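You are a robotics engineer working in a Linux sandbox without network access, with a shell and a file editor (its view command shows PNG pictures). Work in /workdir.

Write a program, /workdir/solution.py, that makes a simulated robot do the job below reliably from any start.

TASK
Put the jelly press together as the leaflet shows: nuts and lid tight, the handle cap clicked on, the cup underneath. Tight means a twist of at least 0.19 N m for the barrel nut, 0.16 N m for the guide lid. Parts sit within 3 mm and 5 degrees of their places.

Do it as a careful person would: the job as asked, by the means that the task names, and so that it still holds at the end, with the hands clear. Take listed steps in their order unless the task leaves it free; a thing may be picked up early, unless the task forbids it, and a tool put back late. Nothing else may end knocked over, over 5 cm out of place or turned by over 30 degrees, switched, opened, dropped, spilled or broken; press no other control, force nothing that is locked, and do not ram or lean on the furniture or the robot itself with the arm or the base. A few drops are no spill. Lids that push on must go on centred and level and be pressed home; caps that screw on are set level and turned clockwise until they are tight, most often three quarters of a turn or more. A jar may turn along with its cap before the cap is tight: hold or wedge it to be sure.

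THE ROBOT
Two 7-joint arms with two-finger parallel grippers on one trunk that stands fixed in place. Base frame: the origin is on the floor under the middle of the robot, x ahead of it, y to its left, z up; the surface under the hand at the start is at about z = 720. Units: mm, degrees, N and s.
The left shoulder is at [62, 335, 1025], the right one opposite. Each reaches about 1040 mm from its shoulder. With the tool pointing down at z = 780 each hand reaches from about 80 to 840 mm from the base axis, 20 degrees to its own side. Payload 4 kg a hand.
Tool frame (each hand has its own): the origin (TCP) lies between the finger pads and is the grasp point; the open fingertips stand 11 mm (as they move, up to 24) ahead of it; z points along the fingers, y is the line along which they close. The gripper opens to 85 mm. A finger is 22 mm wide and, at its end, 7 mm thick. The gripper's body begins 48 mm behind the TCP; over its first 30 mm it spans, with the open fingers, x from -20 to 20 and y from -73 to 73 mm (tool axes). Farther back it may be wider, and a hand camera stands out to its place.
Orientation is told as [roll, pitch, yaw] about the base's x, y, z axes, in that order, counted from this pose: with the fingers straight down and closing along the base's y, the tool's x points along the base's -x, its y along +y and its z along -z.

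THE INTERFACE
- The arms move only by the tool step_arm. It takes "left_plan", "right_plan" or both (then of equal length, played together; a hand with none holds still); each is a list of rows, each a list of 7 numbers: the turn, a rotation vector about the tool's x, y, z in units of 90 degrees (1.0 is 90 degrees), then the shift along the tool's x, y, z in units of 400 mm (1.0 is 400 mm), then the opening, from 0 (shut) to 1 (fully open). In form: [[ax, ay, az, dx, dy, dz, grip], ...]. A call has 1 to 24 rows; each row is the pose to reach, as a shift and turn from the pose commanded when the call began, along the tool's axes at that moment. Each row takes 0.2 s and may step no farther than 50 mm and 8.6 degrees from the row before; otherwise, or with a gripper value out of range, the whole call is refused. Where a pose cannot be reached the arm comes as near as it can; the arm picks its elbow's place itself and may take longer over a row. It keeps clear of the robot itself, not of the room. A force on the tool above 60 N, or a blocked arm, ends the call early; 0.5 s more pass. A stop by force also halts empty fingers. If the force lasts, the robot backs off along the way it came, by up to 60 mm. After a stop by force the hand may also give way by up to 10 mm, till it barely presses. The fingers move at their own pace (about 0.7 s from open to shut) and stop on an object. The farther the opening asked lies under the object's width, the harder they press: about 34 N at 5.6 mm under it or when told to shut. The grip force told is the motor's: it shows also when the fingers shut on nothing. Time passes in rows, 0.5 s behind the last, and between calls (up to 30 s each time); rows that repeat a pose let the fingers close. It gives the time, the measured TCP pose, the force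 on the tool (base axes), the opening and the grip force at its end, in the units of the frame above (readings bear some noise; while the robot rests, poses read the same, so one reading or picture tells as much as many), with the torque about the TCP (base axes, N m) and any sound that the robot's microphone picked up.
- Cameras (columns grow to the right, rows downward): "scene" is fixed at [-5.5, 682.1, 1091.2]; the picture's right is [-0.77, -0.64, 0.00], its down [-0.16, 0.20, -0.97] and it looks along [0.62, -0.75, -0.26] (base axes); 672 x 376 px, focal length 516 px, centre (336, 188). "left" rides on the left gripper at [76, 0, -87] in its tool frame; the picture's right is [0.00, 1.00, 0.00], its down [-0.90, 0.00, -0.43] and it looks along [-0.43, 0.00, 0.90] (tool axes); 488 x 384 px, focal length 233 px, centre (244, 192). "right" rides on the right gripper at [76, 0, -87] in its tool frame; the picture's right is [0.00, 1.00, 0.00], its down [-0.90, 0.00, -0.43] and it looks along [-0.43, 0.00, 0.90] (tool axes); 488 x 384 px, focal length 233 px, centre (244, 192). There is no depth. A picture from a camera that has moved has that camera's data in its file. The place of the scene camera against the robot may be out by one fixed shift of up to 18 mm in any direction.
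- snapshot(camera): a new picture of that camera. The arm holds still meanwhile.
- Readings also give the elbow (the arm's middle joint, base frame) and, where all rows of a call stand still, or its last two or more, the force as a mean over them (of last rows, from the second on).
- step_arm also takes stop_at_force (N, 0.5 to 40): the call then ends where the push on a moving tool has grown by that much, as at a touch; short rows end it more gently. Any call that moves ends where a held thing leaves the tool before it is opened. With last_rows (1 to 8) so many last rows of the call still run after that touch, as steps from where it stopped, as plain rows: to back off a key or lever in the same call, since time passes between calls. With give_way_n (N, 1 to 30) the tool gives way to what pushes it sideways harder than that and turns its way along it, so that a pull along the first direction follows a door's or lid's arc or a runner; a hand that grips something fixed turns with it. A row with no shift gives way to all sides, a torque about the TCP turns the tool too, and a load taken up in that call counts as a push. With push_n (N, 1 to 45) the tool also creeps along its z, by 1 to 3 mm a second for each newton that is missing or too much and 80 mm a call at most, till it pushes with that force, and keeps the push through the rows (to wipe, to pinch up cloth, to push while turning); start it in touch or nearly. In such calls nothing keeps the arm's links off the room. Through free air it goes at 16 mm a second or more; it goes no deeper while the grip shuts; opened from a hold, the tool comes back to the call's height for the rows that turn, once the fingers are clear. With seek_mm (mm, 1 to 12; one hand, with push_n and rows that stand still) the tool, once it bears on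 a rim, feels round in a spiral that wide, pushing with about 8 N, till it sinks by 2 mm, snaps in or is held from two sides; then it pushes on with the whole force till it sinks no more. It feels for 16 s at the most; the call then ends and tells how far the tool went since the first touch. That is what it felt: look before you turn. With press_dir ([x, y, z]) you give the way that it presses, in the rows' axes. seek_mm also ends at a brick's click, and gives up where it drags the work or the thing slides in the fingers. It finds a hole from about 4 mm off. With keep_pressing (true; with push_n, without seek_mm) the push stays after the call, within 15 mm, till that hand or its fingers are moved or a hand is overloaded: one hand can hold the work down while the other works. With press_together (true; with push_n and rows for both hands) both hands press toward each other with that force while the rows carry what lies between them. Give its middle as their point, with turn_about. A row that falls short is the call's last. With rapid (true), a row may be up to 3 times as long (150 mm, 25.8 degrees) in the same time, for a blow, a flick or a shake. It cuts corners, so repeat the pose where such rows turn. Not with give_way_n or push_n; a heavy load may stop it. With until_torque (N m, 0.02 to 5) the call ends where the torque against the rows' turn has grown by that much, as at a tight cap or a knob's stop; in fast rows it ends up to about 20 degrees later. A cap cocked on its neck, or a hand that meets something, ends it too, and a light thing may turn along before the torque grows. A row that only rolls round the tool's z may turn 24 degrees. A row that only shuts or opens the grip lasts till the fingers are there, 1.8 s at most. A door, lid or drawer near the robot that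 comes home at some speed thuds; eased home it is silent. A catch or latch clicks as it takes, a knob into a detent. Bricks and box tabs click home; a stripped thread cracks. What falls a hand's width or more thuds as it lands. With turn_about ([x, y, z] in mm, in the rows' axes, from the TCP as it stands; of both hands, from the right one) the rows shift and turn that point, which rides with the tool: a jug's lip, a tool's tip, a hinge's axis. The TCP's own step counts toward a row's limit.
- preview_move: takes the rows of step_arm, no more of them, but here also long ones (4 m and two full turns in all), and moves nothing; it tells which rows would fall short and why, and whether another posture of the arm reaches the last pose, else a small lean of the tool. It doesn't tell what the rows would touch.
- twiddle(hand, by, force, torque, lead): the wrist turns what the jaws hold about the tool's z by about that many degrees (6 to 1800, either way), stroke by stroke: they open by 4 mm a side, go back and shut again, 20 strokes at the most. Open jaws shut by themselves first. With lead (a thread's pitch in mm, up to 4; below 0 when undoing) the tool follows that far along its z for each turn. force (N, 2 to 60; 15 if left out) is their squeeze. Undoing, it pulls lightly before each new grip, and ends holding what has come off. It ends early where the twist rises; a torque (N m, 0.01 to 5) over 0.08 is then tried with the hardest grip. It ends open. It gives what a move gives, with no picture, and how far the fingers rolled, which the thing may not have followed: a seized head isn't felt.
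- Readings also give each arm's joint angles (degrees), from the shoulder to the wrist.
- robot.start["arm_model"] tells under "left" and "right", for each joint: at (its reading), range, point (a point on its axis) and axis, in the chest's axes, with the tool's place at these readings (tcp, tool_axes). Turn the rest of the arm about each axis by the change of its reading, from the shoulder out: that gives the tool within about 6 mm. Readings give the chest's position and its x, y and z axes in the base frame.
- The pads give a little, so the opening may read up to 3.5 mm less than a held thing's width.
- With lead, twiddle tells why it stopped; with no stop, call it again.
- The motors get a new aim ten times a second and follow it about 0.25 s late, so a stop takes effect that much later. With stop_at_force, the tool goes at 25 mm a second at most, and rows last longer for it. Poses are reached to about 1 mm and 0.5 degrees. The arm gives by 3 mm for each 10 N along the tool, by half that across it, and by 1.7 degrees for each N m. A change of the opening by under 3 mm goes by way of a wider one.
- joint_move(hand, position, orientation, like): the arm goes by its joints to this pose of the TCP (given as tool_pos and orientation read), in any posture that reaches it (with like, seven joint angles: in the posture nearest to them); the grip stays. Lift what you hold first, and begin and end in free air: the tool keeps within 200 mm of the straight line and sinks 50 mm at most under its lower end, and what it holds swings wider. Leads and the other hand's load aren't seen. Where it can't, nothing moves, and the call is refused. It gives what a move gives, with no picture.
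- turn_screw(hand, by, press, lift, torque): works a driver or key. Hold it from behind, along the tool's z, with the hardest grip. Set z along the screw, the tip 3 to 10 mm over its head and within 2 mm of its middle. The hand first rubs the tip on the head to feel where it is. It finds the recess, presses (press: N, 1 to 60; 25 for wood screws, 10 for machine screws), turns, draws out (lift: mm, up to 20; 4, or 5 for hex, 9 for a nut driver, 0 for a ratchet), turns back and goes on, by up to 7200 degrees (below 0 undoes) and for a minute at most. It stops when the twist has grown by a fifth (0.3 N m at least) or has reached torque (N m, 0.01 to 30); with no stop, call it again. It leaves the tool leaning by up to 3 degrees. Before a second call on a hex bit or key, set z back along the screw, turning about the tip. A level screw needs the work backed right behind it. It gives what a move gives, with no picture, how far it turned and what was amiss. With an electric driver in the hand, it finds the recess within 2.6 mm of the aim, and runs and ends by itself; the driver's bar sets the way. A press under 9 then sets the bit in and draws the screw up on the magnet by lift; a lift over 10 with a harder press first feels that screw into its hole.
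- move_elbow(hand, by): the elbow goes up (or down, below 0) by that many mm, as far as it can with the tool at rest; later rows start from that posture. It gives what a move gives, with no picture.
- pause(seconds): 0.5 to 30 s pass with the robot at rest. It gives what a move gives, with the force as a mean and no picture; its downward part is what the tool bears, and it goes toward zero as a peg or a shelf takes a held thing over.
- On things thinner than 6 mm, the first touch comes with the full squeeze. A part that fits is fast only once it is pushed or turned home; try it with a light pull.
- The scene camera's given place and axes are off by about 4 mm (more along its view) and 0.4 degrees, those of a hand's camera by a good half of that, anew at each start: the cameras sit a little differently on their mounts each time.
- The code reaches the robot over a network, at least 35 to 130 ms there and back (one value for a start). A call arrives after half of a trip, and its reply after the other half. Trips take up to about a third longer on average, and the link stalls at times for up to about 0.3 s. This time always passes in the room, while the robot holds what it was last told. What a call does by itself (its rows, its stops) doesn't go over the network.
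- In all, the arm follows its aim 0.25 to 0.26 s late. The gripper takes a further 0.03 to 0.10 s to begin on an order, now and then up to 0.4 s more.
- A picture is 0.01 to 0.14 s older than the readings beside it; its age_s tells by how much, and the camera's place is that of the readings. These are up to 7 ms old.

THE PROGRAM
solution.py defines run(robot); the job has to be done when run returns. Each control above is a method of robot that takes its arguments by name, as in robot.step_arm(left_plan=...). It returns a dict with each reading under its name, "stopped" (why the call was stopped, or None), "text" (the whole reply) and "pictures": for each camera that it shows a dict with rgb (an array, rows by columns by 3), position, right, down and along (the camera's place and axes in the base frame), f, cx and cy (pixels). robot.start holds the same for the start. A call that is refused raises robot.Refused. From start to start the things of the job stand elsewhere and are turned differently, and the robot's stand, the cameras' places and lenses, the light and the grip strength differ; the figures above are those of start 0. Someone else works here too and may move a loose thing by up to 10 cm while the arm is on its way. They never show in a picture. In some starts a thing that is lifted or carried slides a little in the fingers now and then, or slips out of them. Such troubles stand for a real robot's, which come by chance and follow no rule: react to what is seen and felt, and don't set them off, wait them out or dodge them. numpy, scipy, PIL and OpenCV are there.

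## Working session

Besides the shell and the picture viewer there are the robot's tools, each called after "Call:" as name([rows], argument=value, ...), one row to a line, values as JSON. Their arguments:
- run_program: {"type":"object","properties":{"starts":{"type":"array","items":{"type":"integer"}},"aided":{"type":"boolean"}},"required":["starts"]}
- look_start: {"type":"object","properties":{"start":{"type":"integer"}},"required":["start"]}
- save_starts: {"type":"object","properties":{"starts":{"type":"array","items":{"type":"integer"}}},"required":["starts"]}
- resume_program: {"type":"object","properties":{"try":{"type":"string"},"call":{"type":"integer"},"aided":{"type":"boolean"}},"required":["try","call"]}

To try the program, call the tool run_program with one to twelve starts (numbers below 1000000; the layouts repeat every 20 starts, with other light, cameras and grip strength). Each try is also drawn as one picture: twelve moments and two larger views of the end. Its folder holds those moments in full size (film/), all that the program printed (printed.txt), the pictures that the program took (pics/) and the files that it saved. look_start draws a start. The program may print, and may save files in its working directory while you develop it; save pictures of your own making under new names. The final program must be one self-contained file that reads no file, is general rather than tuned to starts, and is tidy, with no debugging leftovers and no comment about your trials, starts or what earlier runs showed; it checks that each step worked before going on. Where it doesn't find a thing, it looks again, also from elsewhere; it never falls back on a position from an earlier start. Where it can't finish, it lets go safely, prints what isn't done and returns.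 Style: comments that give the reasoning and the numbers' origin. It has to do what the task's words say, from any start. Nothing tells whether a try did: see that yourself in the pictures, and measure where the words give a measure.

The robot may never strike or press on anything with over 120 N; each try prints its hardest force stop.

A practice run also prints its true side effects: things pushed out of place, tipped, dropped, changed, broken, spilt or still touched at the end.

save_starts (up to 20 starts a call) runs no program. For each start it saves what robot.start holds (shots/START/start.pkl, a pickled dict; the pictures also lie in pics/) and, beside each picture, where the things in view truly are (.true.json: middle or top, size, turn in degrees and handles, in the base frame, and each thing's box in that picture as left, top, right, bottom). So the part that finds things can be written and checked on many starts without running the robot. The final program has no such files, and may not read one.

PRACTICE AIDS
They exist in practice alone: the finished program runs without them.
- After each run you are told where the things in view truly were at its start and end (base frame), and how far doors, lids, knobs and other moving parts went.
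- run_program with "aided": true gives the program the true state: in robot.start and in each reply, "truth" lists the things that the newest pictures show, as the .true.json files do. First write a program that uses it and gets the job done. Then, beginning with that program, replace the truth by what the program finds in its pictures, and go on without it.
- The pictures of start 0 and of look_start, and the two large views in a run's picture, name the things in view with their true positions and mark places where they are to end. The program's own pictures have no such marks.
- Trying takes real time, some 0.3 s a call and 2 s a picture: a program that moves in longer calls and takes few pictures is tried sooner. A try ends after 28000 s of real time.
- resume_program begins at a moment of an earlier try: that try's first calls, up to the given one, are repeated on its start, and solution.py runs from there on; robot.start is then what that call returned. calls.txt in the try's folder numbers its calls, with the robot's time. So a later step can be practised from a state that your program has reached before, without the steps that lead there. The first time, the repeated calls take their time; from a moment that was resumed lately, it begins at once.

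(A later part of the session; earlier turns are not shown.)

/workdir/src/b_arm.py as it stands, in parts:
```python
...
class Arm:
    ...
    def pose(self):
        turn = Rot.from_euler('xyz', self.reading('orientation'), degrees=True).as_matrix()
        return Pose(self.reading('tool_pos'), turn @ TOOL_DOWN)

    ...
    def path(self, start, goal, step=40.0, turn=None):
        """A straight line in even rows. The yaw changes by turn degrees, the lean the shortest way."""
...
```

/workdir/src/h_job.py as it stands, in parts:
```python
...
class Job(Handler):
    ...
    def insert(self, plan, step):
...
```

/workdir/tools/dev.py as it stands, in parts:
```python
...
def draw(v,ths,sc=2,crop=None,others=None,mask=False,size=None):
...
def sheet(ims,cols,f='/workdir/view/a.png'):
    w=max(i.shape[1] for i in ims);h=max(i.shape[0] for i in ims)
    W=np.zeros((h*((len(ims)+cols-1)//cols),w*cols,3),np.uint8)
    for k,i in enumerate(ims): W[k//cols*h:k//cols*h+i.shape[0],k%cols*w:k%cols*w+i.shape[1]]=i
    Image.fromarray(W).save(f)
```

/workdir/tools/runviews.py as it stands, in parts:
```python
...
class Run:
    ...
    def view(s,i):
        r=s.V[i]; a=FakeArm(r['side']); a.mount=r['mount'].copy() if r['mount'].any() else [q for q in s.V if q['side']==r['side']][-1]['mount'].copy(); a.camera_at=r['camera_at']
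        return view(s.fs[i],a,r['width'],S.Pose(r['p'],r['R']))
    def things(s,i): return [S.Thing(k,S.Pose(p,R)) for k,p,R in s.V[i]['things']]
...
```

```bash
cd /workdir && for s in 34 1 3 7 16 26 30 11 2 13; do echo "== $s"; grep -v ' pic ' runs/020_start$s/log.txt | sed -n '/ cup \(left\|right\) at/,$p' | tail -n 22 | cut -c1-200 | grep -v 'seated \(barrel\|nut\|basket\|plunger\|lid\)'; done
```

```text
== 34
  682 cup left at [ 421. -222.  720.] yaw 1 to 13 pitch -14 [  0.4  13.7  28.9  85.7  -6.6  82.1 -61.1]
  692   sees cup 0.65 [-0.1  0.2  0. ] err[-0.3 -0.2  0. ] yaw1.0
  696   sees cup 0.63 [0.6 0.  0. ] err[0.3 0.  0. ] yaw0.6
  698   grip 14.1 28.5 [-61.7   0.   68.4]
  701   hold 0.41 0.44 shift [ 0.6 -0.   0.4] turn [-0.  -1.5  0. ] true err[0.6 0.1 1.4] yaw0.4 slid err[0.6 0.1 1.1] yaw0.4
  718   lowered cup short 3.8 xy [0.5 0.2] [-0.1  0.2  0.9] stopped in row 7 (left hand): the force on the tool changed by as much
  722   home stopped in row 16 (left hand): the force on the tool changed by as much as was asked; the commanded pose now lies on the row's line, as far along as the tool got [-0.3  2.8 17.9] [-1.8 -0
  723   lowered cup short 3.4 xy [0.5 0.4] [-1.7 -0.2  0.2] stopped in row 3 (left hand): the force on the tool changed by as much
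  729   seated cup 0.53 -0.2 err[-0.2  0.3  0.6] yaw-0.1
  744   stand 0.7 0.5 err[0.  0.4 0.5] yaw-0.1 was err[0.2 0.1 0.5] yaw0.1
  744   seated bar 0.78 0.4 err[-0.1  0.1  0.1] yaw0.5 tilt1
  744   seated cap 0.59 -0.0 err[0.4 0.2 0.8]
  744   seated cup 0.62 0.2 err[-0.1 -0.   0.1] yaw0.3
  744 END 9 
== 1
  743   grip 13.8 38.6 [71.9 -0.  52.7]
  754   lowered cup short -0.1 xy [-0. -1.] [-0.3 -0.1  1. ] 
  764 cup right at [356.  15. 720.] yaw -140 to -45 pitch -14 [ 18.6  17.7  55.7  86.  -14.7  83.9 -52.6]
  773   sees cup 0.58 [ 0.2 -1.4  0. ] err[-0.6 -1.1  0. ] yaw0.4
  780   sees cup 0.65 [-1.7 -0.9  0. ] err[-2.4 -1.9  0. ] yaw0.6
  782   grip 14.0 39.0 [-62.8   0.   69.6]
  786   hold 0.46 0.44 shift [-0.2 -0.  -0.2] turn [-0.   0.4 -0. ] true err[ 2.3 -2.  -0.7] yaw0.2 slid err[ 2.3 -2.  -0.8] yaw0.2
  799   lowered cup short -0.6 xy [ 0.2 -0.9] [-0.5  1.   0.7] 
  804   home stopped in row 14 (right hand): the force on the tool changed by as much as was asked; the commanded pose now lies on the row's line, as far along as the tool got [ 0.6  3.5 13.4] [ 0.   
  804   lowered cup short -0.4 xy [0.5 0.1] [ 0.  -1.4  1.4] 
  810   seated cup 0.51 0.2 err[0.3 0.  0.2] yaw0.2
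  826   stand 0.67 0.3 err[-0.  -0.7  0.5] yaw0.0 was err[ 0.3 -0.7  0.5] yaw0.0
  826   seated bar 0.65 -0.3 err[-0.7 -0.1  0.6] yaw-0.2 tilt2
  826   seated cap 0.63 -0.0 err[-0.  -0.5  1.1]
  826   seated cup 0.53 1.1 err[-0.3  0.1  0. ] yaw1.1
  826 END 9 
== 3
  778 cup left at [ 385. -142.  720.] yaw 168 to -176 pitch -8 [ 26.   21.8  69.   86.2 -19.8  86.  -47. ]
  787   sees cup 0.68 [-0.7 -0.6  0. ] err[-0.9 -0.8  0. ] yaw-0.3
  793   sees cup 0.68 [0.1 0.1 0. ] err[-0.8 -0.4  0. ] yaw0.2
  794   grip 13.8 20.8 [-66.    0.   62.3]
  800   hold 0.52 0.57 shift [ 0.3 -0.   0.2] turn [-0.  -0.9 -0. ] true err[-1.  -1.1 -0.4] yaw0.6 slid err[-1.  -1.1 -0.6] yaw0.6
  824   lowered cup short 0.1 xy [-0.2 -0. ] [ 0.7 -0.4  2.1] 
  828   home stopped in row 16 (left hand): the force on the tool changed by as much as was asked; the commanded pose now lies on the row's line, as far along as the tool got [-0.1  2.  14.2] [ 1.1  0
  830   lowered cup short 0.2 xy [-0.6 -0.2] [0.1 0.  3.7] 
  836   seated cup 0.4 -0.2 err[0.7 0.6 0.2] yaw-0.7
  855   stand 0.65 0.3 err[-0.4  1.   0.5] yaw0.5 was err[-0.4  0.7  0.5] yaw0.5
  855   seated bar 0.66 -0.0 err[-0.6  0.1  0.1] yaw0.5 tilt2
  855   seated cap 0.54 -0.0 err[-0.3 -0.3  0.5]
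  855   seated cup 0.49 0.1 err[ 0.9  0.7 -0. ] yaw-0.4
  855 END 9 
== 7
  721 cup right at [ 308. -140.  720.] yaw -144 to 0 pitch -8 [ 16.4  16.5  51.9  86.4 -13.2  83.3 -54. ]
  728   sees cup 0.62 [0.8 0.3 0. ] err[0.1 0.1 0. ] yaw-0.4
  736   sees cup 0.69 [-0.9 -0.6  0. ] err[-0.9 -0.2  0. ] yaw0.2
  738   grip 14.1 36.5 [-67.2   0.   62.9]
  744   hold 0.49 0.49 shift [0.4 0.  1. ] turn [ 0.  -1.2 -0. ] true err[ 0.8  0.1 -0.2] yaw0.1 slid err[0.8 0.1 0.2] yaw0.1
  759   lowered cup short 0.1 xy [-0.3  0.8] [ 0.  -1.3  0.2] stopped in row 7 (right hand): the force on the tool changed by as muc
  763   home stopped in row 15 (right hand): the force on the tool changed by as much as was asked; the commanded pose now lies on the row's line, as far along as the tool got [-0.1  2.  15.9] [-0.4  
  765   lowered cup short 0.2 xy [0.4 0.4] [-0.8  1.   0.8] stopped in row 2 (right hand): the force on the tool changed by as muc
  771   seated cup 0.57 0.4 err[-0.4 -1.   0.6] yaw0.4
  787   stand 0.66 0.2 err[-0.   0.4  0.5] yaw-0.0 was err[-0.1  0.2  0.5] yaw-0.0
  787   seated bar 0.7 -0.5 err[-0.3  0.3 -0.3] yaw-0.5 tilt2
  787   seated cap 0.6 -0.0 err[ 0.1 -0.4  0.3]
  787   seated cup 0.63 0.0 err[-0.6 -0.6  0. ] yaw-0.0
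  787 END 9 
== 16
  700 cup left at [ 384. -138.  720.] yaw -2 to -83 pitch -14 [ -3.7  13.8  23.9  85.5  -5.8  82.  -61.9]
  710   sees cup 0.55 [1.1 0.7 0. ] err[ 0.7 -0.4  0. ] yaw0.9
  717   sees cup 0.53 [ 0.4 -0.1  0. ] err[ 1.2 -0.5  0. ] yaw0.7
  718   grip 14.3 39.6 [-61.    0.   68.3]
  728   hold 0.45 0.55 shift [ 0.8 -0.   1.2] turn [ 0.  -2.2  0. ] true err[-0.  -1.7  0.6] yaw0.0 slid err[-0.  -1.7  0.8] yaw0.0
  746   lowered cup short 0.2 xy [0.9 0.5] [ 0.  -0.2 -0.4] stopped in row 7 (left hand): the force on the tool changed by as much
  751   home stopped in row 15 (left hand): the force on the tool changed by as much as was asked; the commanded pose now lies on the row's line, as far along as the tool got [-0.2  1.7 15.2] [0.2 1. 
  752   lowered cup short 0.1 xy [ 0.6 -0.6] [-0.1 -0.2  0.9] stopped in row 2 (left hand): the force on the tool changed by as much
  758   seated cup 0.41 0.4 err[-1.5  0.8  0.2] yaw0.1
  779   stand 0.68 1.0 err[-0.6 -0.1  0.5] yaw0.4 was err[ 0.1 -0.6  0.5] yaw0.7
  779   seated bar 0.71 0.7 err[ 0.2 -0.   0.1] yaw-0.6 tilt1
  779   seated cap 0.6 -0.0 err[0.2 0.2 0.5]
  779   seated cup 0.49 0.2 err[-1.2  0.7  0.2] yaw-0.0
  779 END 9 
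== 26
  764 cup left at [ 386. -149.  720.] yaw -4 to -7 pitch -14 [-11.2  13.1  13.9  85.6  -3.2  81.5 -64.7]
  774   sees cup 0.59 [0.4 0.3 0. ] err[0.2 0.1 0. ] yaw0.7
  778   sees cup 0.63 [0.7 0.3 0. ] err[0.9 0.4 0. ] yaw0.7
  779   grip 13.7 29.7 [-61.2   0.   69.9]
  783   hold 0.64 0.52 shift [0.7 0.  1.7] turn [-0.  -1.9  0. ] true err[ 0.4 -0.5  0.2] yaw0.2 slid err[ 0.5 -0.5  1. ] yaw0.2
  799   lowered cup short 0.0 xy [ 0.5 -0.6] [0.5 0.1 1.4] 
  802   home stopped in row 8 (left hand): the force on the tool changed by as much as was asked; the commanded pose now lies on the row's line, as far along as the tool got [ 0.9 -1.1 14. ] [-0.2 -0.
  803   lowered cup short 0.2 xy [ 0.9 -0.2] [0.  0.7 3.2] 
  809   seated cup 0.58 1.0 err[ 1.  -0.   0.1] yaw1.2
  825   stand 0.66 0.3 err[-0.5  0.4  0.5] yaw0.1 was err[-0.5  0.2  0.5] yaw0.2
  825   seated bar 0.63 -0.6 err[-0.1  0.2  0.1] yaw-0.4 tilt3
  825   seated cap 0.63 -0.0 err[0.3 0.2 0.6]
  825   seated cup 0.56 0.8 err[ 0.5  0.2 -0.2] yaw1.0
  825 END 9 
== 30
  693 cup right at [ 346. -203.  720.] yaw -117 to -3 pitch -14 [29.8 39.6 -4.3 62.4  3.1 77.5 38.1]
  697   sees cup 0.57 [-0.6 -0.4  0. ] err[-0.3 -0.5  0. ] yaw-0.8
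  704   sees cup 0.64 [-0.   0.1  0. ] err[-0.5 -0.3  0. ] yaw-0.3
  706   grip 13.8 26.9 [-61.    0.   69.2]
  711   hold 0.5 0.52 shift [-0.3  0.  -0.9] turn [0.  0.8 0. ] true err[ 1.7 -0.7 -0. ] yaw-0.3 slid err[ 1.7 -0.7 -0.6] yaw-0.3
  726   lowered cup short 0.4 xy [0.7 0.1] [0.5 0.4 0.7] stopped in row 7 (right hand): the force on the tool changed by as muc
  730   home stopped in row 15 (right hand): the force on the tool changed by as much as was asked; the commanded pose now lies on the row's line, as far along as the tool got [ 0.8  2.1 15.3] [-0.4  
  731   lowered cup short 0.4 xy [0.7 0.1] [-0.1  0.1 -0.8] stopped in row 2 (right hand): the force on the tool changed by as muc
  736   seated cup 0.55 1.1 err[-0.2  0.1  0.5] yaw0.9
  752   stand 0.64 0.1 err[ 0.1 -0.2  0.5] yaw-0.2 was err[ 0.2 -0.2  0.5] yaw-0.2
  752   seated bar 0.68 -0.3 err[-0.  -0.3  0.2] yaw-0.5 tilt2
  752   seated cap 0.6 -0.0 err[0.2 0.5 0.6]
  752   seated cup 0.62 0.5 err[-0.   0.4  0.2] yaw0.3
  752 END 9 
== 11
  763 cup right at [421. -18. 720.] yaw 123 to 0 pitch -14 [ 12.1  16.   46.   85.7 -11.6  83.3 -55.8]
  771   sees cup 0.59 [-0.5  0.8  0. ] err[-0.7  0.   0. ] yaw-0.2
  777   sees cup 0.63 [-0.7 -0.4  0. ] err[-1.4 -0.3  0. ] yaw-0.1
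  778   grip 13.8 35.5 [-61.1   0.   69.2]
  787   hold 0.52 0.5 shift [ 0.4 -0.   1.2] turn [-0.  -1.1  0. ] true err[ 0.8 -0.5 -0.2] yaw-0.2 slid err[ 0.9 -0.5  0.5] yaw-0.2
  806   lowered cup short 0.3 xy [0.2 0.4] [ 0.  -0.6  2.7] 
  809   home stopped in row 6 (right hand): the force on the tool changed by as much as was asked; the commanded pose now lies on the row's line, as far along as the tool got [ 0.  -1.5 14.4] [-0.3  0
  810   lowered cup short 0.4 xy [0.6 0.5] [ 0.3 -0.2  3. ] 
  816   seated cup 0.54 -0.5 err[3.1 0.1 0.1] yaw-0.4
  847   stand 0.65 0.3 err[-0.1 -0.2  0.5] yaw-0.1 was err[-0.2 -0.2  0.5] yaw0.1
  847   seated bar 0.68 -0.2 err[ 0.3 -0.1  0.2] yaw-0.1 tilt2
  847   seated cap 0.62 -0.0 err[-0.2  0.6  1.1]
  847   seated cup 0.51 -0.4 err[ 3.   0.  -0.1] yaw-0.4
  847 END 9 
== 2
  855 cup right at [327. -64. 720.] yaw 115 to 0 pitch -14 [ 25.4  20.9  68.   86.5 -19.4  85.5 -46.9]
  862   sees cup 0.61 [0.3 0.5 0. ] err[-0.6  0.1  0. ] yaw-0.9
  867   sees cup 0.62 [0.3 0.8 0. ] err[-0.3  1.   0. ] yaw-0.8
  868   grip 13.9 23.8 [-61.6   0.   69.8]
  877   hold 0.32 0.48 shift [0.3 0.  1.4] turn [-0.  -0.9 -0. ] true err[ 1.  -0.2 -1. ] yaw-0.3 slid err[ 1.  -0.2  0. ] yaw-0.3
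  888   lowered cup short -0.7 xy [0.7 0. ] [-0.3  0.5  2.3] 
  893   home stopped in row 14 (right hand): the force on the tool changed by as much as was asked; the commanded pose now lies on the row's line, as far along as the tool got [-0.5  2.  13.2] [-0.8  
  894   lowered cup short -1.1 xy [ 0.7 -0.8] [-0.4 -0.3  1.3] 
  899   seated cup 0.51 0.2 err[-0.5  0.   0.5] yaw0.7
  915   stand 0.65 0.2 err[ 0.1 -0.4  0.5] yaw0.6 was err[-0.1 -0.5  0.5] yaw0.5
  915   seated bar 0.74 0.5 err[-0.2  0.3 -0.4] yaw-0.1 tilt1
  915   seated cap 0.55 -0.0 err[-0.7 -0.4  0.5]
  915   seated cup 0.58 0.8 err[-0.6 -0.3 -0.1] yaw1.3
  915 END 9 
== 13
  751 cup left at [496. -30. 720.] yaw 0 to 2 pitch -14 [  4.3  46.7 -37.4  56.5  26.5  83.5  88. ]
  756   sees cup 0.62 [0.2 0.6 0. ] err[ 0.3 -0.2  0. ] yaw0.6
  761   sees cup 0.59 [ 0.8 -0.3  0. ] err[ 1.1 -0.4  0. ] yaw0.4
  762   grip 14.2 24.5 [-61.4   0.   69.1]
  766   hold 0.51 0.53 shift [0.4 0.  0.6] turn [ 0.  -1.2 -0. ] true err[ 0.4 -0.1  0.2] yaw0.1 slid err[ 0.5 -0.1  0.2] yaw0.1
  785   lowered cup short -0.1 xy [ 0.3 -1.1] [0.1 0.6 1.1] stopped in row 7 (left hand): the force on the tool changed by as much
  789   home stopped in row 14 (left hand): the force on the tool changed by as much as was asked; the commanded pose now lies on the row's line, as far along as the tool got [-0.1  1.7 15.1] [-1.2 -0
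  790   lowered cup short 0.1 xy [ 0.8 -0.6] [-0.4 -0.6  0.3] stopped in row 2 (left hand): the force on the tool changed by as much
  796   seated cup 0.52 0.7 err[-0.7 -0.4  0.6] yaw0.8
  812   stand 0.71 0.2 err[-0.4  0.4  0.5] yaw0.2 was err[-0.5  0.4  0.5] yaw0.1
  812   seated bar 0.76 0.4 err[0.7 0.4 0.1] yaw0.4
  812   seated cap 0.63 -0.0 err[-0.4  0.1 -0.4]
  812   seated cup 0.64 0.5 err[-0.7 -0.2  0.1] yaw0.6
  812 END 9 
```

```bash
cd /workdir && cut -c1-230 runs/020_start28/log.txt | grep -v ' pic ' ; echo; grep -v ' pic ' runs/020_start0/log.txt | sed -n '/basket left at/,$p' | cut -c1-230 | head -70
```

```text
   45 stand [0.61, 0.29, 0.3, 0.34] [439.47662454  69.59999083 720.        ] -89.94597353664257
   95 stand 0.64 err[-0.5  0.1  0.5] yaw-0.1 [array([-0.08,  0.46, -1.63, -0.03, -0.1 , -0.02]), array([-2.07,  0.92, -4.01,  0.1 , -0.18, -0.2 ])]
   95 found basket 0.81 [353. 238. 720.] up [0. 0. 1.] err[-0.2 -0.1  0.5]
   95 found cap 0.78 [328.  81. 720.] up [0. 0. 1.] err[-0.6  0.   0. ]
   95 found lid 0.76 [489. -87. 720.] up [0. 0. 1.] err[-0.1 -0.2  0. ]
   95 found bar 0.76 [218. -26. 720.] up [0. 0. 1.] err[-0.2 -0.3  0. ] yaw0.3
   95 found nut 0.72 [258. 152. 720.] up [0. 0. 1.] err[-1.  0.  0.]
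   95 found nut 0.67 [566. -39. 720.] up [0. 0. 1.] err[ 0.2 -0.7  0. ]
   95 found cup 0.62 [283. -78. 720.] up [0. 0. 1.] err[-0.5 -0.7  0. ] yaw0.2
   95 found plunger 0.59 [ 384. -107.  720.] up [0. 0. 1.] err[-0.4 -0.2  0.5]
   95 found barrel 0.47 [514. 214. 720.] up [0. 0. 1.] err[ 0.1 -0.   0. ] yaw0.4
   95 barrel left at [514. 214. 720.] yaw -144 to 120 pitch 0 [ 63.3  28.1  54.9 108.  -41.1  57.7 -89.2]
  115   sees barrel 0.66 [-0.4 -0.1  0. ] err[-0.3 -0.1  0. ] yaw0.7
  124   sees barrel 0.63 [-0.2 -0.5  0. ] err[-0.5 -0.6  0. ] yaw0.4
  126   grip 49.8 20.8 [-0.9  0.  58.8]
  131 TROUBLE carrying the barrel: stopped in row 11 (left hand): the held thing left the tool; the commanded pose is now the measured one [('left', array([461.4, 107.8, 915.2]), 0.0), ('right', array([ 438.6, -481. , 1080.7]), 85
  147 found barrel 0.36 [542. 265. 744.] up [0.2 1.  0. ] err[-0.7 -0.9 -0.6] yaw89.8 tilt90
  147 aside barrel left [497. 190. 754.] -60
  147 barrel left at [542. 265. 744.] yaw -120 to 120 pitch 0 [ 68.3  37.   61.4  92.1 -23.3  71.9 -94.5]
  163   sees barrel 0.41 [0.8 0.  0. ] err[-0.7 -0.4 -0.6] yaw88.1 tilt90
  170 TROUBLE reaching for the barrel: stopped in row 14 (left hand): the force on the tool changed by as much as was asked; the commanded pose now lies on the row's line, as far along as the tool got [('left', array([525.8, 237.6
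  204 stand [0.63, 0.3, 0.34, 0.29] [439.54466317  68.413044   720.        ] -89.91024075951404
  253 stand 0.65 err[-0.4  0.   0.5] yaw0.1 [array([ 0.58,  0.17, -1.94, -0.08, -0.22, -0.08]), array([-1.78,  0.18, -4.32, -0.01, -0.23, -0.24])]
  253 aside barrel left [284.  86. 754.] 28
  253 barrel left at [543. 265. 744.] yaw 58 to 28 pitch 0 [ 64.5  29.1  57.1 108.  -42.7  58.3 -87.4]
  267   sees barrel 0.39 [ 2.3 -1.2  0. ] err[-0.4 -0.6  0.4] yaw88.0 tilt90
  274 TROUBLE reaching for the barrel: stopped in row 14 (left hand): the force on the tool changed by as much as was asked; the commanded pose now lies on the row's line, as far along as the tool got [('left', array([528. , 236.6
  304 stand [0.63, 0.3, 0.31, 0.33] [439.57780729  67.96607656 720.        ] -89.85653755022796
  354 stand 0.64 err[-0.4 -0.2  0.5] yaw0.1 [array([ 0.63,  0.63, -1.76, -0.01, -0.2 , -0.12]), array([-1.56, -0.06, -4.31, -0.06, -0.24, -0.27])]
  354 aside barrel left [498. 190. 754.] -62
  354 barrel left at [545. 264. 744.] yaw -122 to 118 pitch 0 [ 60.5  27.1  50.5 107.5 -39.1  56.3 -91.1]
  364   sees barrel 0.35 [0.2 0.4 0. ] err[ 0.3 -0.5  0.4] yaw89.4 tilt90
  371 TROUBLE reaching for the barrel: stopped in row 14 (left hand): the force on the tool changed by as much as was asked; the commanded pose now lies on the row's line, as far along as the tool got [('left', array([528.7, 236.7
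  371 END 0 

  482 basket left at [354. 227. 720.] yaw -166 to -175 pitch 0 [ 49.8  42.7  21.7  83.2 -17.   57.2 -27.7]
  487   sees basket 0.77 [ 1.  -0.1  0. ] err[ 1.2 -0.6  0.5]
  494   sees basket 0.78 [-0.2  0.1  0. ] err[ 0.9 -0.5  0.5]
  495   grip 43.0 33.6 [-0.4  0.  74.2]
  499   HEARD thud
  499 TROUBLE carrying the basket: stopped in row 13 (left hand): the held thing left the tool; the commanded pose is now the measured one [('left', array([470. ,  91.2, 942.3]), 0.0), ('right', array([ 439.9, -479.8, 1079.8]), 85
  552 stand [0.51, 0.26, 0.32, 0.24] [490.06514654  67.98304212 720.        ] -90.06386729602696
  602 stand 0.62 err[-0.   0.2  0.5] yaw-0.0 [array([ 0.6 , -0.93,  0.49,  0.11,  0.11, -0.22]), array([-0.36,  0.25, -0.75,  0.16,  0.13, -0.02])]
  602   seated basket 0.4 0.0 err[ 60.4 -74.9  59. ]
  602 plunger left at [614. 166. 720.] yaw -120 to -130 pitch 0 [ 65.6  42.3  72.3 100.4 -55.5  72.2 -80.7]
  616   sees plunger 0.64 [-0.1 -0.1  0. ] err[ 0.4 -0.4  0.5]
  623   sees plunger 0.63 [0.4 0.  0. ] err[ 0.7 -0.4  0.5]
  624   grip 10.0 33.9 [ -0.5   0.  100.2]
  629 TROUBLE the plunger has left the fingers [('left', array([489.9,  68.8, 977.9]), 6.9), ('right', array([ 439.6, -479.9, 1081.6]), 85.1)]
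  687 stand [0.52, 0.27, 0.33, 0.24] [489.85871425  68.15983364 720.        ] -90.0710067669456
  699 SHORT [496.8  98.2 948.2] [491.  98. 930.] 3 [ 56.6  40.2  29.6  71.4 -28.5  65.5  63.9] []
  700 SHORT [493.3 102.2 947.8] [491.  98. 930.] 3 [ 56.7  40.4  29.1  71.  -28.4  65.8  63.4] []
  701 SHORT [489.   99.9 936.7] [493. 102. 948.] 3 [ 55.3  42.2  28.3  69.4 -29.1  68.6  63.6] []
  705 SHORT [515.7  66.1 929.3] [520.  67. 950.] 2 [ 69.4  49.7  55.6  68.8 -36.2  73.3 -20.7] []
  739 stand 0.61 err[-0.  -0.   0.5] yaw-0.1 [array([ 0.74, -1.01,  0.54,  0.07,  0.05, -0.17]), array([-0.14,  0.16, -0.93,  0.13,  0.07, -0.01])]
  739   seated plunger -0.09 0.0 err[-43.7  -6.9  33. ] tilt98
  739 TROUBLE the plunger cannot be found [('left', array([483.3,  97.1, 920.6]), 85.1), ('right', array([ 440.7, -480. , 1079.7]), 85.1)]
  799 stand [0.5, 0.27, 0.25, 0.24] [490.03144044  67.90717096 720.        ] -90.19576117227129
  851 stand 0.61 err[-0.1 -0.1  0.5] yaw-0.1 [array([ 0.02, -0.86,  0.58,  0.08,  0.16, -0.11]), array([ 0.2 ,  0.3 , -0.83,  0.17,  0.02, -0.01])]
  851   seated plunger -0.12 0.0 err[-44.2  -7.   32.9] tilt98
  851 TROUBLE the plunger cannot be found [('left', array([483.4,  97.4, 921.5]), 85.1), ('right', array([ 439.5, -480.5, 1079.9]), 85.1)]
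  908 stand [0.5, 0.27, 0.26, 0.31] [489.98274583  68.0133347  720.        ] -90.17645990983463
  956 stand 0.61 err[ 0.  -0.1  0.5] yaw-0.1 [array([ 0.68, -0.76,  0.67,  0.1 ,  0.06, -0.17]), array([-0.25,  0.02, -0.83,  0.1 ,  0.09, -0.01])]
  956   seated plunger -0.12 0.0 err[-44.1  -7.1  32.7] tilt98
  956 TROUBLE the plunger cannot be found [('left', array([483.4,  97.2, 921.1]), 85.1), ('right', array([ 440.6, -479.8, 1080.3]), 85.1)]
  956 END 4 
```

```bash
cd /workdir && ls runs/020_start28/film runs/020_start0/film | head -40; cat tools/dev.py; cat tools/mont.py; grep -n ' pic ' runs/020_start28/log.txt | head -40 | tr '\n' ' '
```

```text
runs/020_start0/film:
00_0s.png
01_45s.png
02_72s.png
03_131s.png
04_165s.png
05_234s.png
06_299s.png
07_423s.png
08_538s.png
09_739s.png
10_875s.png
11_986s.png

runs/020_start28/film:
00_0s.png
01_21s.png
02_45s.png
03_72s.png
04_95s.png
05_128s.png
06_160s.png
07_189s.png
08_224s.png
09_283s.png
10_332s.png
11_378s.png
import sys,glob,json,pickle,re,time,types
import numpy as np, cv2
from PIL import Image
np.set_printoptions(suppress=True,linewidth=200)
def load(parts='abcdefghijz'):
    m=types.ModuleType('sol'); sys.modules['sol']=m; src=''.join(open(f).read() for f in sorted(glob.glob('/workdir/src/*.py')) if f.split('/')[-1][0] in parts)
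    exec(compile(src,'sol','exec'),m.__dict__); return m
S=load()
class FakeArm:
    def __init__(s,side): s.side=side; s.mount=np.zeros(6); s.camera_at=np.array([75.7,0,-87.4]); s.width=85.; s.pose=None
NOM=S.Pose((75.6,0,-87.3),np.array([[0,1,0],[-.9028,0,-.43],[-.43,0,.9028]]).T)
def pic(f):
    j=json.load(open(f[:-4]+'.json')); j['rgb']=np.array(Image.open(f).convert('RGB')); return j
def view(f,arm,width=85.,tool=None):
    j=pic(f); cam=S.Pose(j['position'],S.Rot.from_matrix(np.array([j['right'],j['down'],j['along']]).T).as_matrix())
    arm.pose=tool or cam@NOM.inv(); arm.width=width; v=S.View(j,arm); v.name=f.split('/')[-1]; return v
KIND={'press stand':'stand','catch cup':'cup','press barrel':'barrel','pierced basket':'basket','plunger':'plunger','handle bar':'bar','barrel nut':'nut','guide lid':'lid','handle cap':'cap'}
def things(truth):
    out=[]
    for t in truth:
        if t['name'] in KIND:
            k=KIND[t['name']]; P=S.upright(*t['centre'][:2],t['foot_top_z'][0],t['yaw'])
            P=S.Pose(P.out({'stand':(0,-10,0),'cup':(0,26.7,0)}.get(k,(0,0,0))),P.R)
            if not any(o.kind==k and S.norm(o.pose.p-P.p)<5 for o in out): out.append(S.Thing(k,P))
    return out
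def survey(s,run='011'):
    d=f'/workdir/runs/{run}_start{s}'; arms={k:FakeArm(k) for k in('left','right')}
    L=[l for l in open(d+'/log.txt') if l.startswith(('far','near','ring'))]
    fs=[f for f in sorted(glob.glob(d+'/pics/*.png')) if '000_' not in f]; V=[]
    for l,f in zip(L,fs):
        a=[np.array(x.split(),float) for x in re.findall(r'\[(.*?)\]',l)]
        V.append(view(f,arms[l.split()[1]],tool=S.Pose(a[0],S.Rot.from_euler('xyz',a[1],degrees=True).as_matrix()@S.TOOL_DOWN)))
    return V,arms,pickle.load(open(d+'/truth.pkl','rb'))
STARTS=[0,1,3,5,9,11,12,13,14,16,18,19]
def draw(v,ths,sc=2,crop=None,others=None,mask=False,size=None):
    uvs=[v.outline(t,ths if others is None else others)[1] for t in ths]; uv=np.vstack(uvs)
    lo,hi=np.array([0,0]),np.array([488,384])
    if crop and len(uv): lo=np.maximum(uv.min(0)-crop,0).astype(int);hi=np.minimum(uv.max(0)+crop,hi).astype(int)
    if size: sc=size/max(hi-lo)
    im=(255*(v.rgb/255.)**.7)
    if mask: im[...,2]+=(1-v.free)*70
    im=cv2.resize(im.clip(0,255).astype('u1')[lo[1]:hi[1],lo[0]:hi[0]],None,fx=sc,fy=sc,interpolation=cv2.INTER_CUBIC)
    for p in (uv-lo+.5)*sc-.5: cv2.circle(im,(int(round(p[0])),int(round(p[1]))),1,(255,0,255),-1)
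    return np.ascontiguousarray(im[::-1,::-1])
def sheet(ims,cols,f='/workdir/view/a.png'):
    w=max(i.shape[1] for i in ims);h=max(i.shape[0] for i in ims)
    W=np.zeros((h*((len(ims)+cols-1)//cols),w*cols,3),np.uint8)
    for k,i in enumerate(ims): W[k//cols*h:k//cols*h+i.shape[0],k%cols*w:k%cols*w+i.shape[1]]=i
    Image.fromarray(W).save(f)
import sys,glob
from PIL import Image, ImageDraw
# usage: mont.py out cols scale crop(l,t,r,b or -) rot files...
out,cols,sc,crop,rot=sys.argv[1],int(sys.argv[2]),float(sys.argv[3]),sys.argv[4],int(sys.argv[5])
fs=sys.argv[6:]
ims=[]
for f in fs:
    im=Image.open(f).convert('RGB')
    if crop!='-': im=im.crop(tuple(int(v) for v in crop.split(',')))
    if rot: im=im.rotate(180)
    im=im.resize((int(im.width*sc),int(im.height*sc)),Image.LANCZOS)
    ImageDraw.Draw(im).text((3,3),f.split('/')[-1],fill=(255,255,0))
    ims.append(im)
w=max(i.width for i in ims);h=max(i.height for i in ims)
W=Image.new('RGB',(w*cols,h*((len(ims)+cols-1)//cols)))
for i,im in enumerate(ims): W.paste(im,((i%cols)*w,(i//cols)*h))
W.save(out)
1:   20    pic 0 2:   24    pic 1 3:   42    pic 2 4:   45    pic 3 6:   54    pic 4 7:   58    pic 5 8:   62    pic 6 9:   66    pic 7 10:   83    pic 8 11:   87    pic 9 12:   91    pic 10 13:   95    pic 11 25:  115    pic 12 27:  124    pic 13 31:  138    pic 14 32:  143    pic 15 33:  147    pic 16 37:  163    pic 17 40:  179    pic 18 41:  182    pic 19 42:  200    pic 20 43:  204    pic 21 45:  212    pic 22 46:  216    pic 23 47:  220    pic 24 48:  224    pic 25 49:  241    pic 26 50:  245    pic 27 51:  249    pic 28 52:  253    pic 29 56:  267    pic 30 59:  280    pic 31 60:  283    pic 32 61:  301    pic 33 62:  304    pic 34 64:  314    pic 35 65:  318    pic 36 66:  321    pic 37 67:  326    pic 38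 68:  342    pic 39 
```

View /workdir/runs/020_start28/film.png

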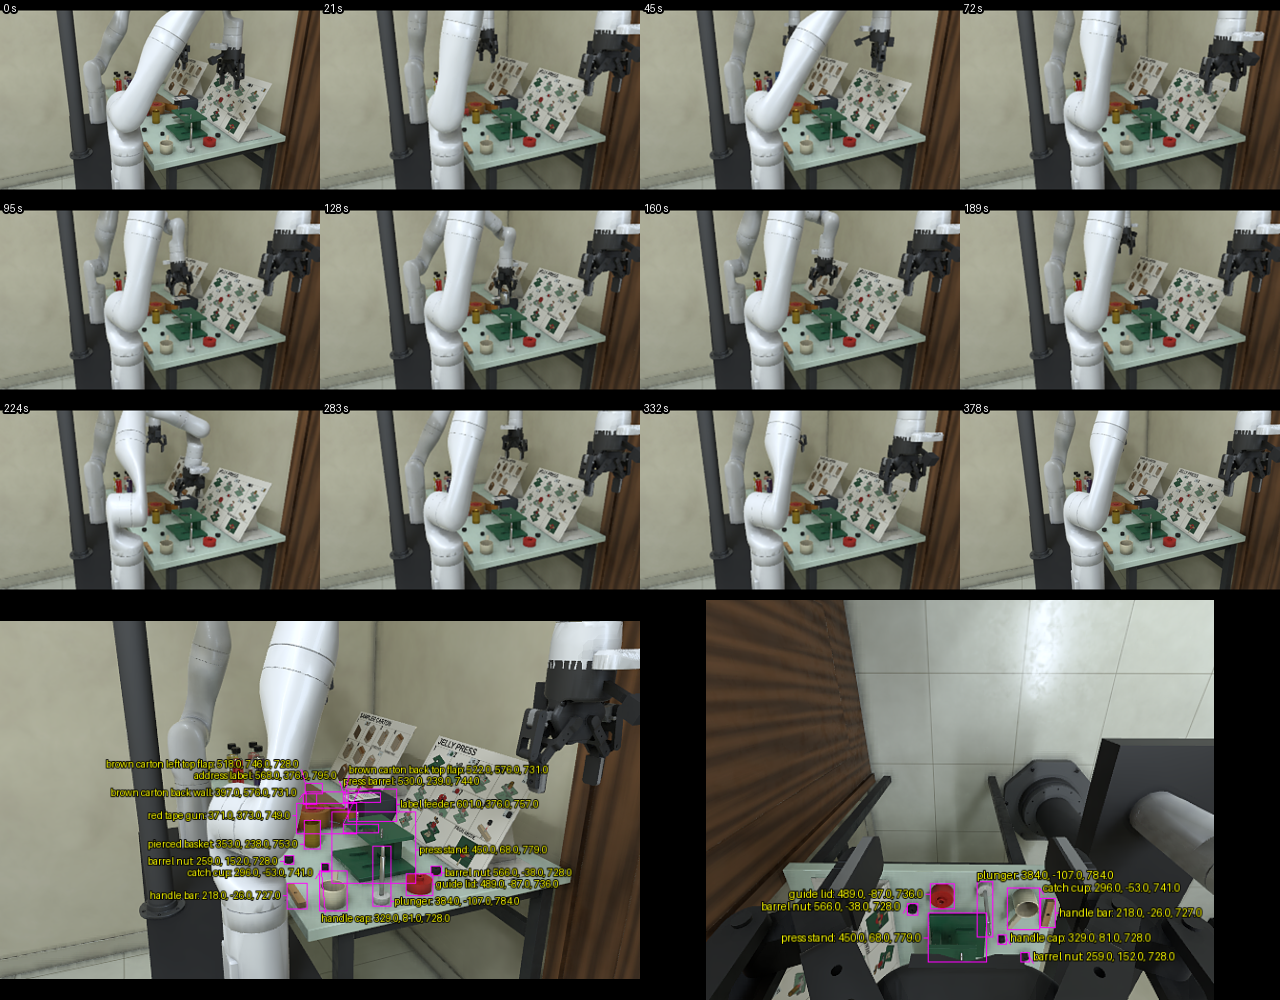

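```bash
cd /workdir && cat > /tmp/v.py <<'E'
import sys; sys.path.insert(0,'/workdir/tools')
from runviews import *
r=Run('020_start28'); ims=[]
th=[t for t in r.things(17) if t.kind=='barrel']
print(th[0].pose.p, th[0].pose.R.round(2), [t for t in r.V[17]['truth'] if 'barrel' in t['name']])
for i in (14,15,16,17,30): 
    ims.append(draw(r.view(i),th,crop=25,size=420))
sheet(ims,3)
E
python3 /tmp/v.py; grep TROUBLE runs/020_start28/log.txt | cut -c200-
```

```text
[542.3854318  265.02394362 744.39726968] [[ 0.85 -0.18 -0.5 ]
 [-0.49  0.1  -0.86]
 [ 0.21  0.98  0.  ]] [{'name': 'press barrel', 'centre': [528.0, 240.0, 745.0], 'size': [154.0, 49.0, 60.0], 'yaw': -30.0, 'tilt': 90, 'foot_top_z': [714.0, 776.0]}, {'name': 'barrel nut', 'centre': [259.0, 152.0, 728.0], 'size': [25.0, 24.0, 16.0], 'yaw': -61.0, 'tilt': 0, 'foot_top_z': [720.0, 736.0]}, {'name': 'barrel nut', 'centre': [566.0, -38.0, 728.0], 'size': [25.0, 24.0, 16.0], 'yaw': 127.0, 'tilt': 0, 'foot_top_z': [720.0, 736.0]}]
y([ 438.6, -481. , 1080.7]), 85.2)]
t [('left', array([525.8, 237.6, 771.6]), 62.7), ('right', array([ 438.6, -480.9, 1080.7]), 85.2)]
t [('left', array([528. , 236.6, 771.8]), 62.2), ('right', array([ 441.1, -480.2, 1078.8]), 85.2)]
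t [('left', array([528.7, 236.7, 771.8]), 62.0), ('right', array([ 439.5, -481.1, 1079.5]), 85.2)]
```

View /workdir/view/a.png

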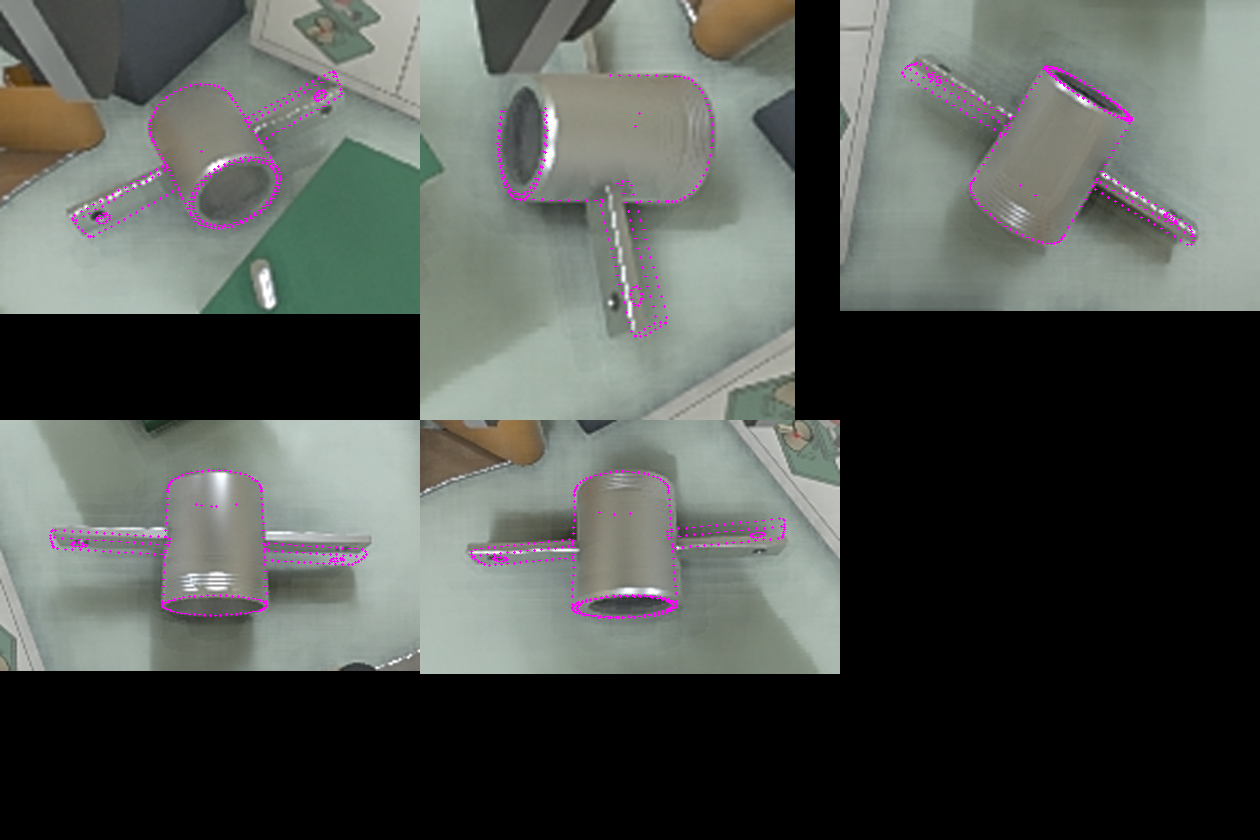

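```bash
cd /workdir && for f in $(grep -l 'left the \(tool\|fingers\)' runs/*/log.txt); do echo "== $f"; grep -v ' pic ' $f | grep -B5 -A3 'left the \(tool\|fingers\)' | grep -v 'sees\|stand ' | sed 's/the commanded pose is now the measured one//; s/, (.right.*//' | cut -c1-190; done; ls runs | tail -50 | tr '\n' ' '; du -sh runs
```

```text
== runs/016_start9/log.txt
   88 found barrel 0.49 [474. 290. 720.] err[0.2 0.  0. ] yaw-0.2
   88 barrel left at [474. 290. 720.] yaw -45 to -124 pitch 0
  113   grip 49.5 42.6 [ 0.4 -0.  58.1]
  115 TROUBLE carrying the barrel: stopped in row 4 (left hand): the held thing left the tool;  [('left', array([475.1, 289.8, 843. ]), 0.2)
  135 found barrel 0.54 [475. 292. 720.] err[ 0.2 -0.   0. ] yaw0.1
  135 barrel left at [475. 292. 720.] yaw -129 to 146 pitch 0
== runs/018_start24/log.txt
  469   twiddle the twist at the wrist rose to the torque asked for 11.0 None
  478 basket right at [278. 202. 720.] yaw 180 to 150 pitch 0 [ -4.6  13.3  22.3  85.5  -5.   82.  -62.8]
  497   grip 42.7 36.8 [-0.2  0.  74.1]
  499 TROUBLE carrying the basket: stopped in row 7 (right hand): the held thing left the tool;  [('left', array([ 439.4,  480.5, 1079.8]), 84.9)
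  519 found basket 0.8 [291. 177. 720.] err[ 0.1 -0.6  0.5]
  519 basket right at [291. 177. 720.] yaw 120 to 90 pitch 0 [  62.4   37.5    3.7   72.     6.4   75.8 -123. ]
== runs/018_start28/log.txt
  756   twiddle the twist at the wrist rose to the torque asked for 1.0 None
  756 bar left at [218. -27. 720.] yaw 89 to 90 pitch 10 [  8.   37.7 -42.2  96.9  29.7  56.7  50.8]
  771   grip 18.2 20.6 [-1.  -0.  28.9]
  776 TROUBLE carrying the bar: stopped in row 15 (left hand): the held thing left the tool;  [('left', array([394.3,  54.4, 971.4]), 0.1)
  791   gone cap 0.06 err[15.3 -2.3  0. ]
  791 found cap 0.73 [313.  83. 720.] err[-0.4 -0.2  0. ]
  791 found bar 0.43 [330.  47. 720.] err[-1.7 -0.2 -2. ] yaw2.3 tilt90
== runs/018_start30/log.txt
  655   twiddle the twist at the wrist rose to the torque asked for 11.0 None
  656 bar right at [344. -52. 720.] yaw -87 to -93 pitch 0 [ 38.9  44.3  13.8  71.8 -10.6  64.7 -15.5]
  667   grip 18.1 27.4 [ 0.2  0.  28. ]
  671 TROUBLE carrying the bar: stopped in row 13 (right hand): the held thing left the tool;  [('left', array([ 438.9,  480. , 1079.2]), 85.2)
  686 found bar 0.75 [383. -35. 720.] err[ 0.1 -0.   0. ] yaw-0.5
  686 bar right at [383. -35. 720.] yaw -121 to -93 pitch 0 [  57.9   38.4   38.8   76.2  -13.9   76.3 -106.4]
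== runs/018_start34/log.txt
  124 found barrel 0.53 [496. 129. 720.] err[-0.5 -0.   0. ] yaw-0.3
  124 barrel left at [496. 129. 720.] yaw -172 to 103 pitch 0 [  40.5   40.4   31.4   71.   -10.6   77.5 -109.5]
  140   grip 48.9 29.4 [ 0.2  0.  58.8]
  143 TROUBLE carrying the barrel: stopped in row 8 (left hand): the held thing left the tool;  [('left', array([477.6,  40.3, 918.5]), 0.1)
  220 found basket 0.82 [368. 107. 720.] err[0.1 0.4 0.5]
== runs/018_start37/log.txt
  479   twiddle the twist at the wrist rose to the torque asked for 48.0 None
  481 basket left at [387. 216. 720.] yaw 164 to 155 pitch 0 [36.8 42.1 -0.7 81.7  0.9 56.7 -2.5]
  496   grip 42.8 34.4 [-0.6  0.  75.3]
  498 TROUBLE carrying the basket: stopped in row 2 (left hand): the held thing left the tool;  [('left', array([387.4, 216.5, 833.3]), 0.0)
  516 found basket 0.79 [386. 216. 720.] err[ 0.3 -0.3  0.5]
  516 basket left at [386. 216. 720.] yaw -75 to -85 pitch 0 [  42.5   13.7   24.4  111.8    3.6   60.3 -120.6]
== runs/020_start0/log.txt
  482 basket left at [354. 227. 720.] yaw -166 to -175 pitch 0 [ 49.8  42.7  21.7  83.2 -17.   57.2 -27.7]
  495   grip 43.0 33.6 [-0.4  0.  74.2]
  499   HEARD thud
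  499 TROUBLE carrying the basket: stopped in row 13 (left hand): the held thing left the tool;  [('left', array([470. ,  91.2, 942.3]), 0.0)
  602   seated basket 0.4 0.0 err[ 60.4 -74.9  59. ]
  602 plunger left at [614. 166. 720.] yaw -120 to -130 pitch 0 [ 65.6  42.3  72.3 100.4 -55.5  72.2 -80.7]
  624   grip 10.0 33.9 [ -0.5   0.  100.2]
  629 TROUBLE the plunger has left the fingers [('left', array([489.9,  68.8, 977.9]), 6.9)
  699 SHORT [496.8  98.2 948.2] [491.  98. 930.] 3 [ 56.6  40.2  29.6  71.4 -28.5  65.5  63.9] []
  700 SHORT [493.3 102.2 947.8] [491.  98. 930.] 3 [ 56.7  40.4  29.1  71.  -28.4  65.8  63.4] []
== runs/020_start13/log.txt
  643   twiddle the twist at the wrist rose to the torque asked for 17.0 None
  644 bar left at [416.  66. 720.] yaw 96 to 92 pitch 0 [ 10.5  48.1 -19.5  66.2  15.7  68.2  29.6]
  658   grip 18.0 24.5 [-0.3  0.  27.2]
  660 TROUBLE carrying the bar: stopped in row 2 (left hand): the held thing left the tool;  [('left', array([424.2,  69.8, 770.3]), 0.0)
  675 found bar 0.7 [420.  65. 720.] up [0. 0. 1.] err[-0.4 -0.1  0. ] yaw-0.5
  675 bar left at [420.  65. 720.] yaw -70 to -88 pitch 0 [  50.1   26.2   18.    92.8    1.2   66.7 -118.2]
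== runs/020_start28/log.txt
   95 found barrel 0.47 [514. 214. 720.] up [0. 0. 1.] err[ 0.1 -0.   0. ] yaw0.4
   95 barrel left at [514. 214. 720.] yaw -144 to 120 pitch 0 [ 63.3  28.1  54.9 108.  -41.1  57.7 -89.2]
  126   grip 49.8 20.8 [-0.9  0.  58.8]
  131 TROUBLE carrying the barrel: stopped in row 11 (left hand): the held thing left the tool;  [('left', array([461.4, 107.8, 915.2]), 0.0)
  147 found barrel 0.36 [542. 265. 744.] up [0.2 1.  0. ] err[-0.7 -0.9 -0.6] yaw89.8 tilt90
  147 aside barrel left [497. 190. 754.] -60
  147 barrel left at [542. 265. 744.] yaw -120 to 120 pitch 0 [ 68.3  37.   61.4  92.1 -23.3  71.9 -94.5]
011_start18 011_start19 011_start3 011_start5 011_start9 012_start4 013_start4 014_start3 015_start0 015_start12 015_start3 015_start4 016_start0 016_start1 016_start11 016_start12 016_start13 016_start16 016_start18 016_start19 016_start3 016_start5 016_start7 016_start9 017_start5 018_start22 018_start24 018_start25 018_start26 018_start27 018_start28 018_start30 018_start31 018_start33 018_start34 018_start35 018_start37 019_start24 020_start0 020_start1 020_start11 020_start13 020_start16 020_start2 020_start26 020_start28 020_start3 020_start30 020_start34 020_start7 901M	runs
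```

```bash
cd /workdir && python3 tools/mont.py view/a.png 4 0.65 - 1 $(for s in 0 1 3 7 11 13 16 26 28 30 34 2; do ls runs/020_start$s/pics/*.png | grep -v /000_ | sed -n 2p; done)
```

```text
(no output)
```

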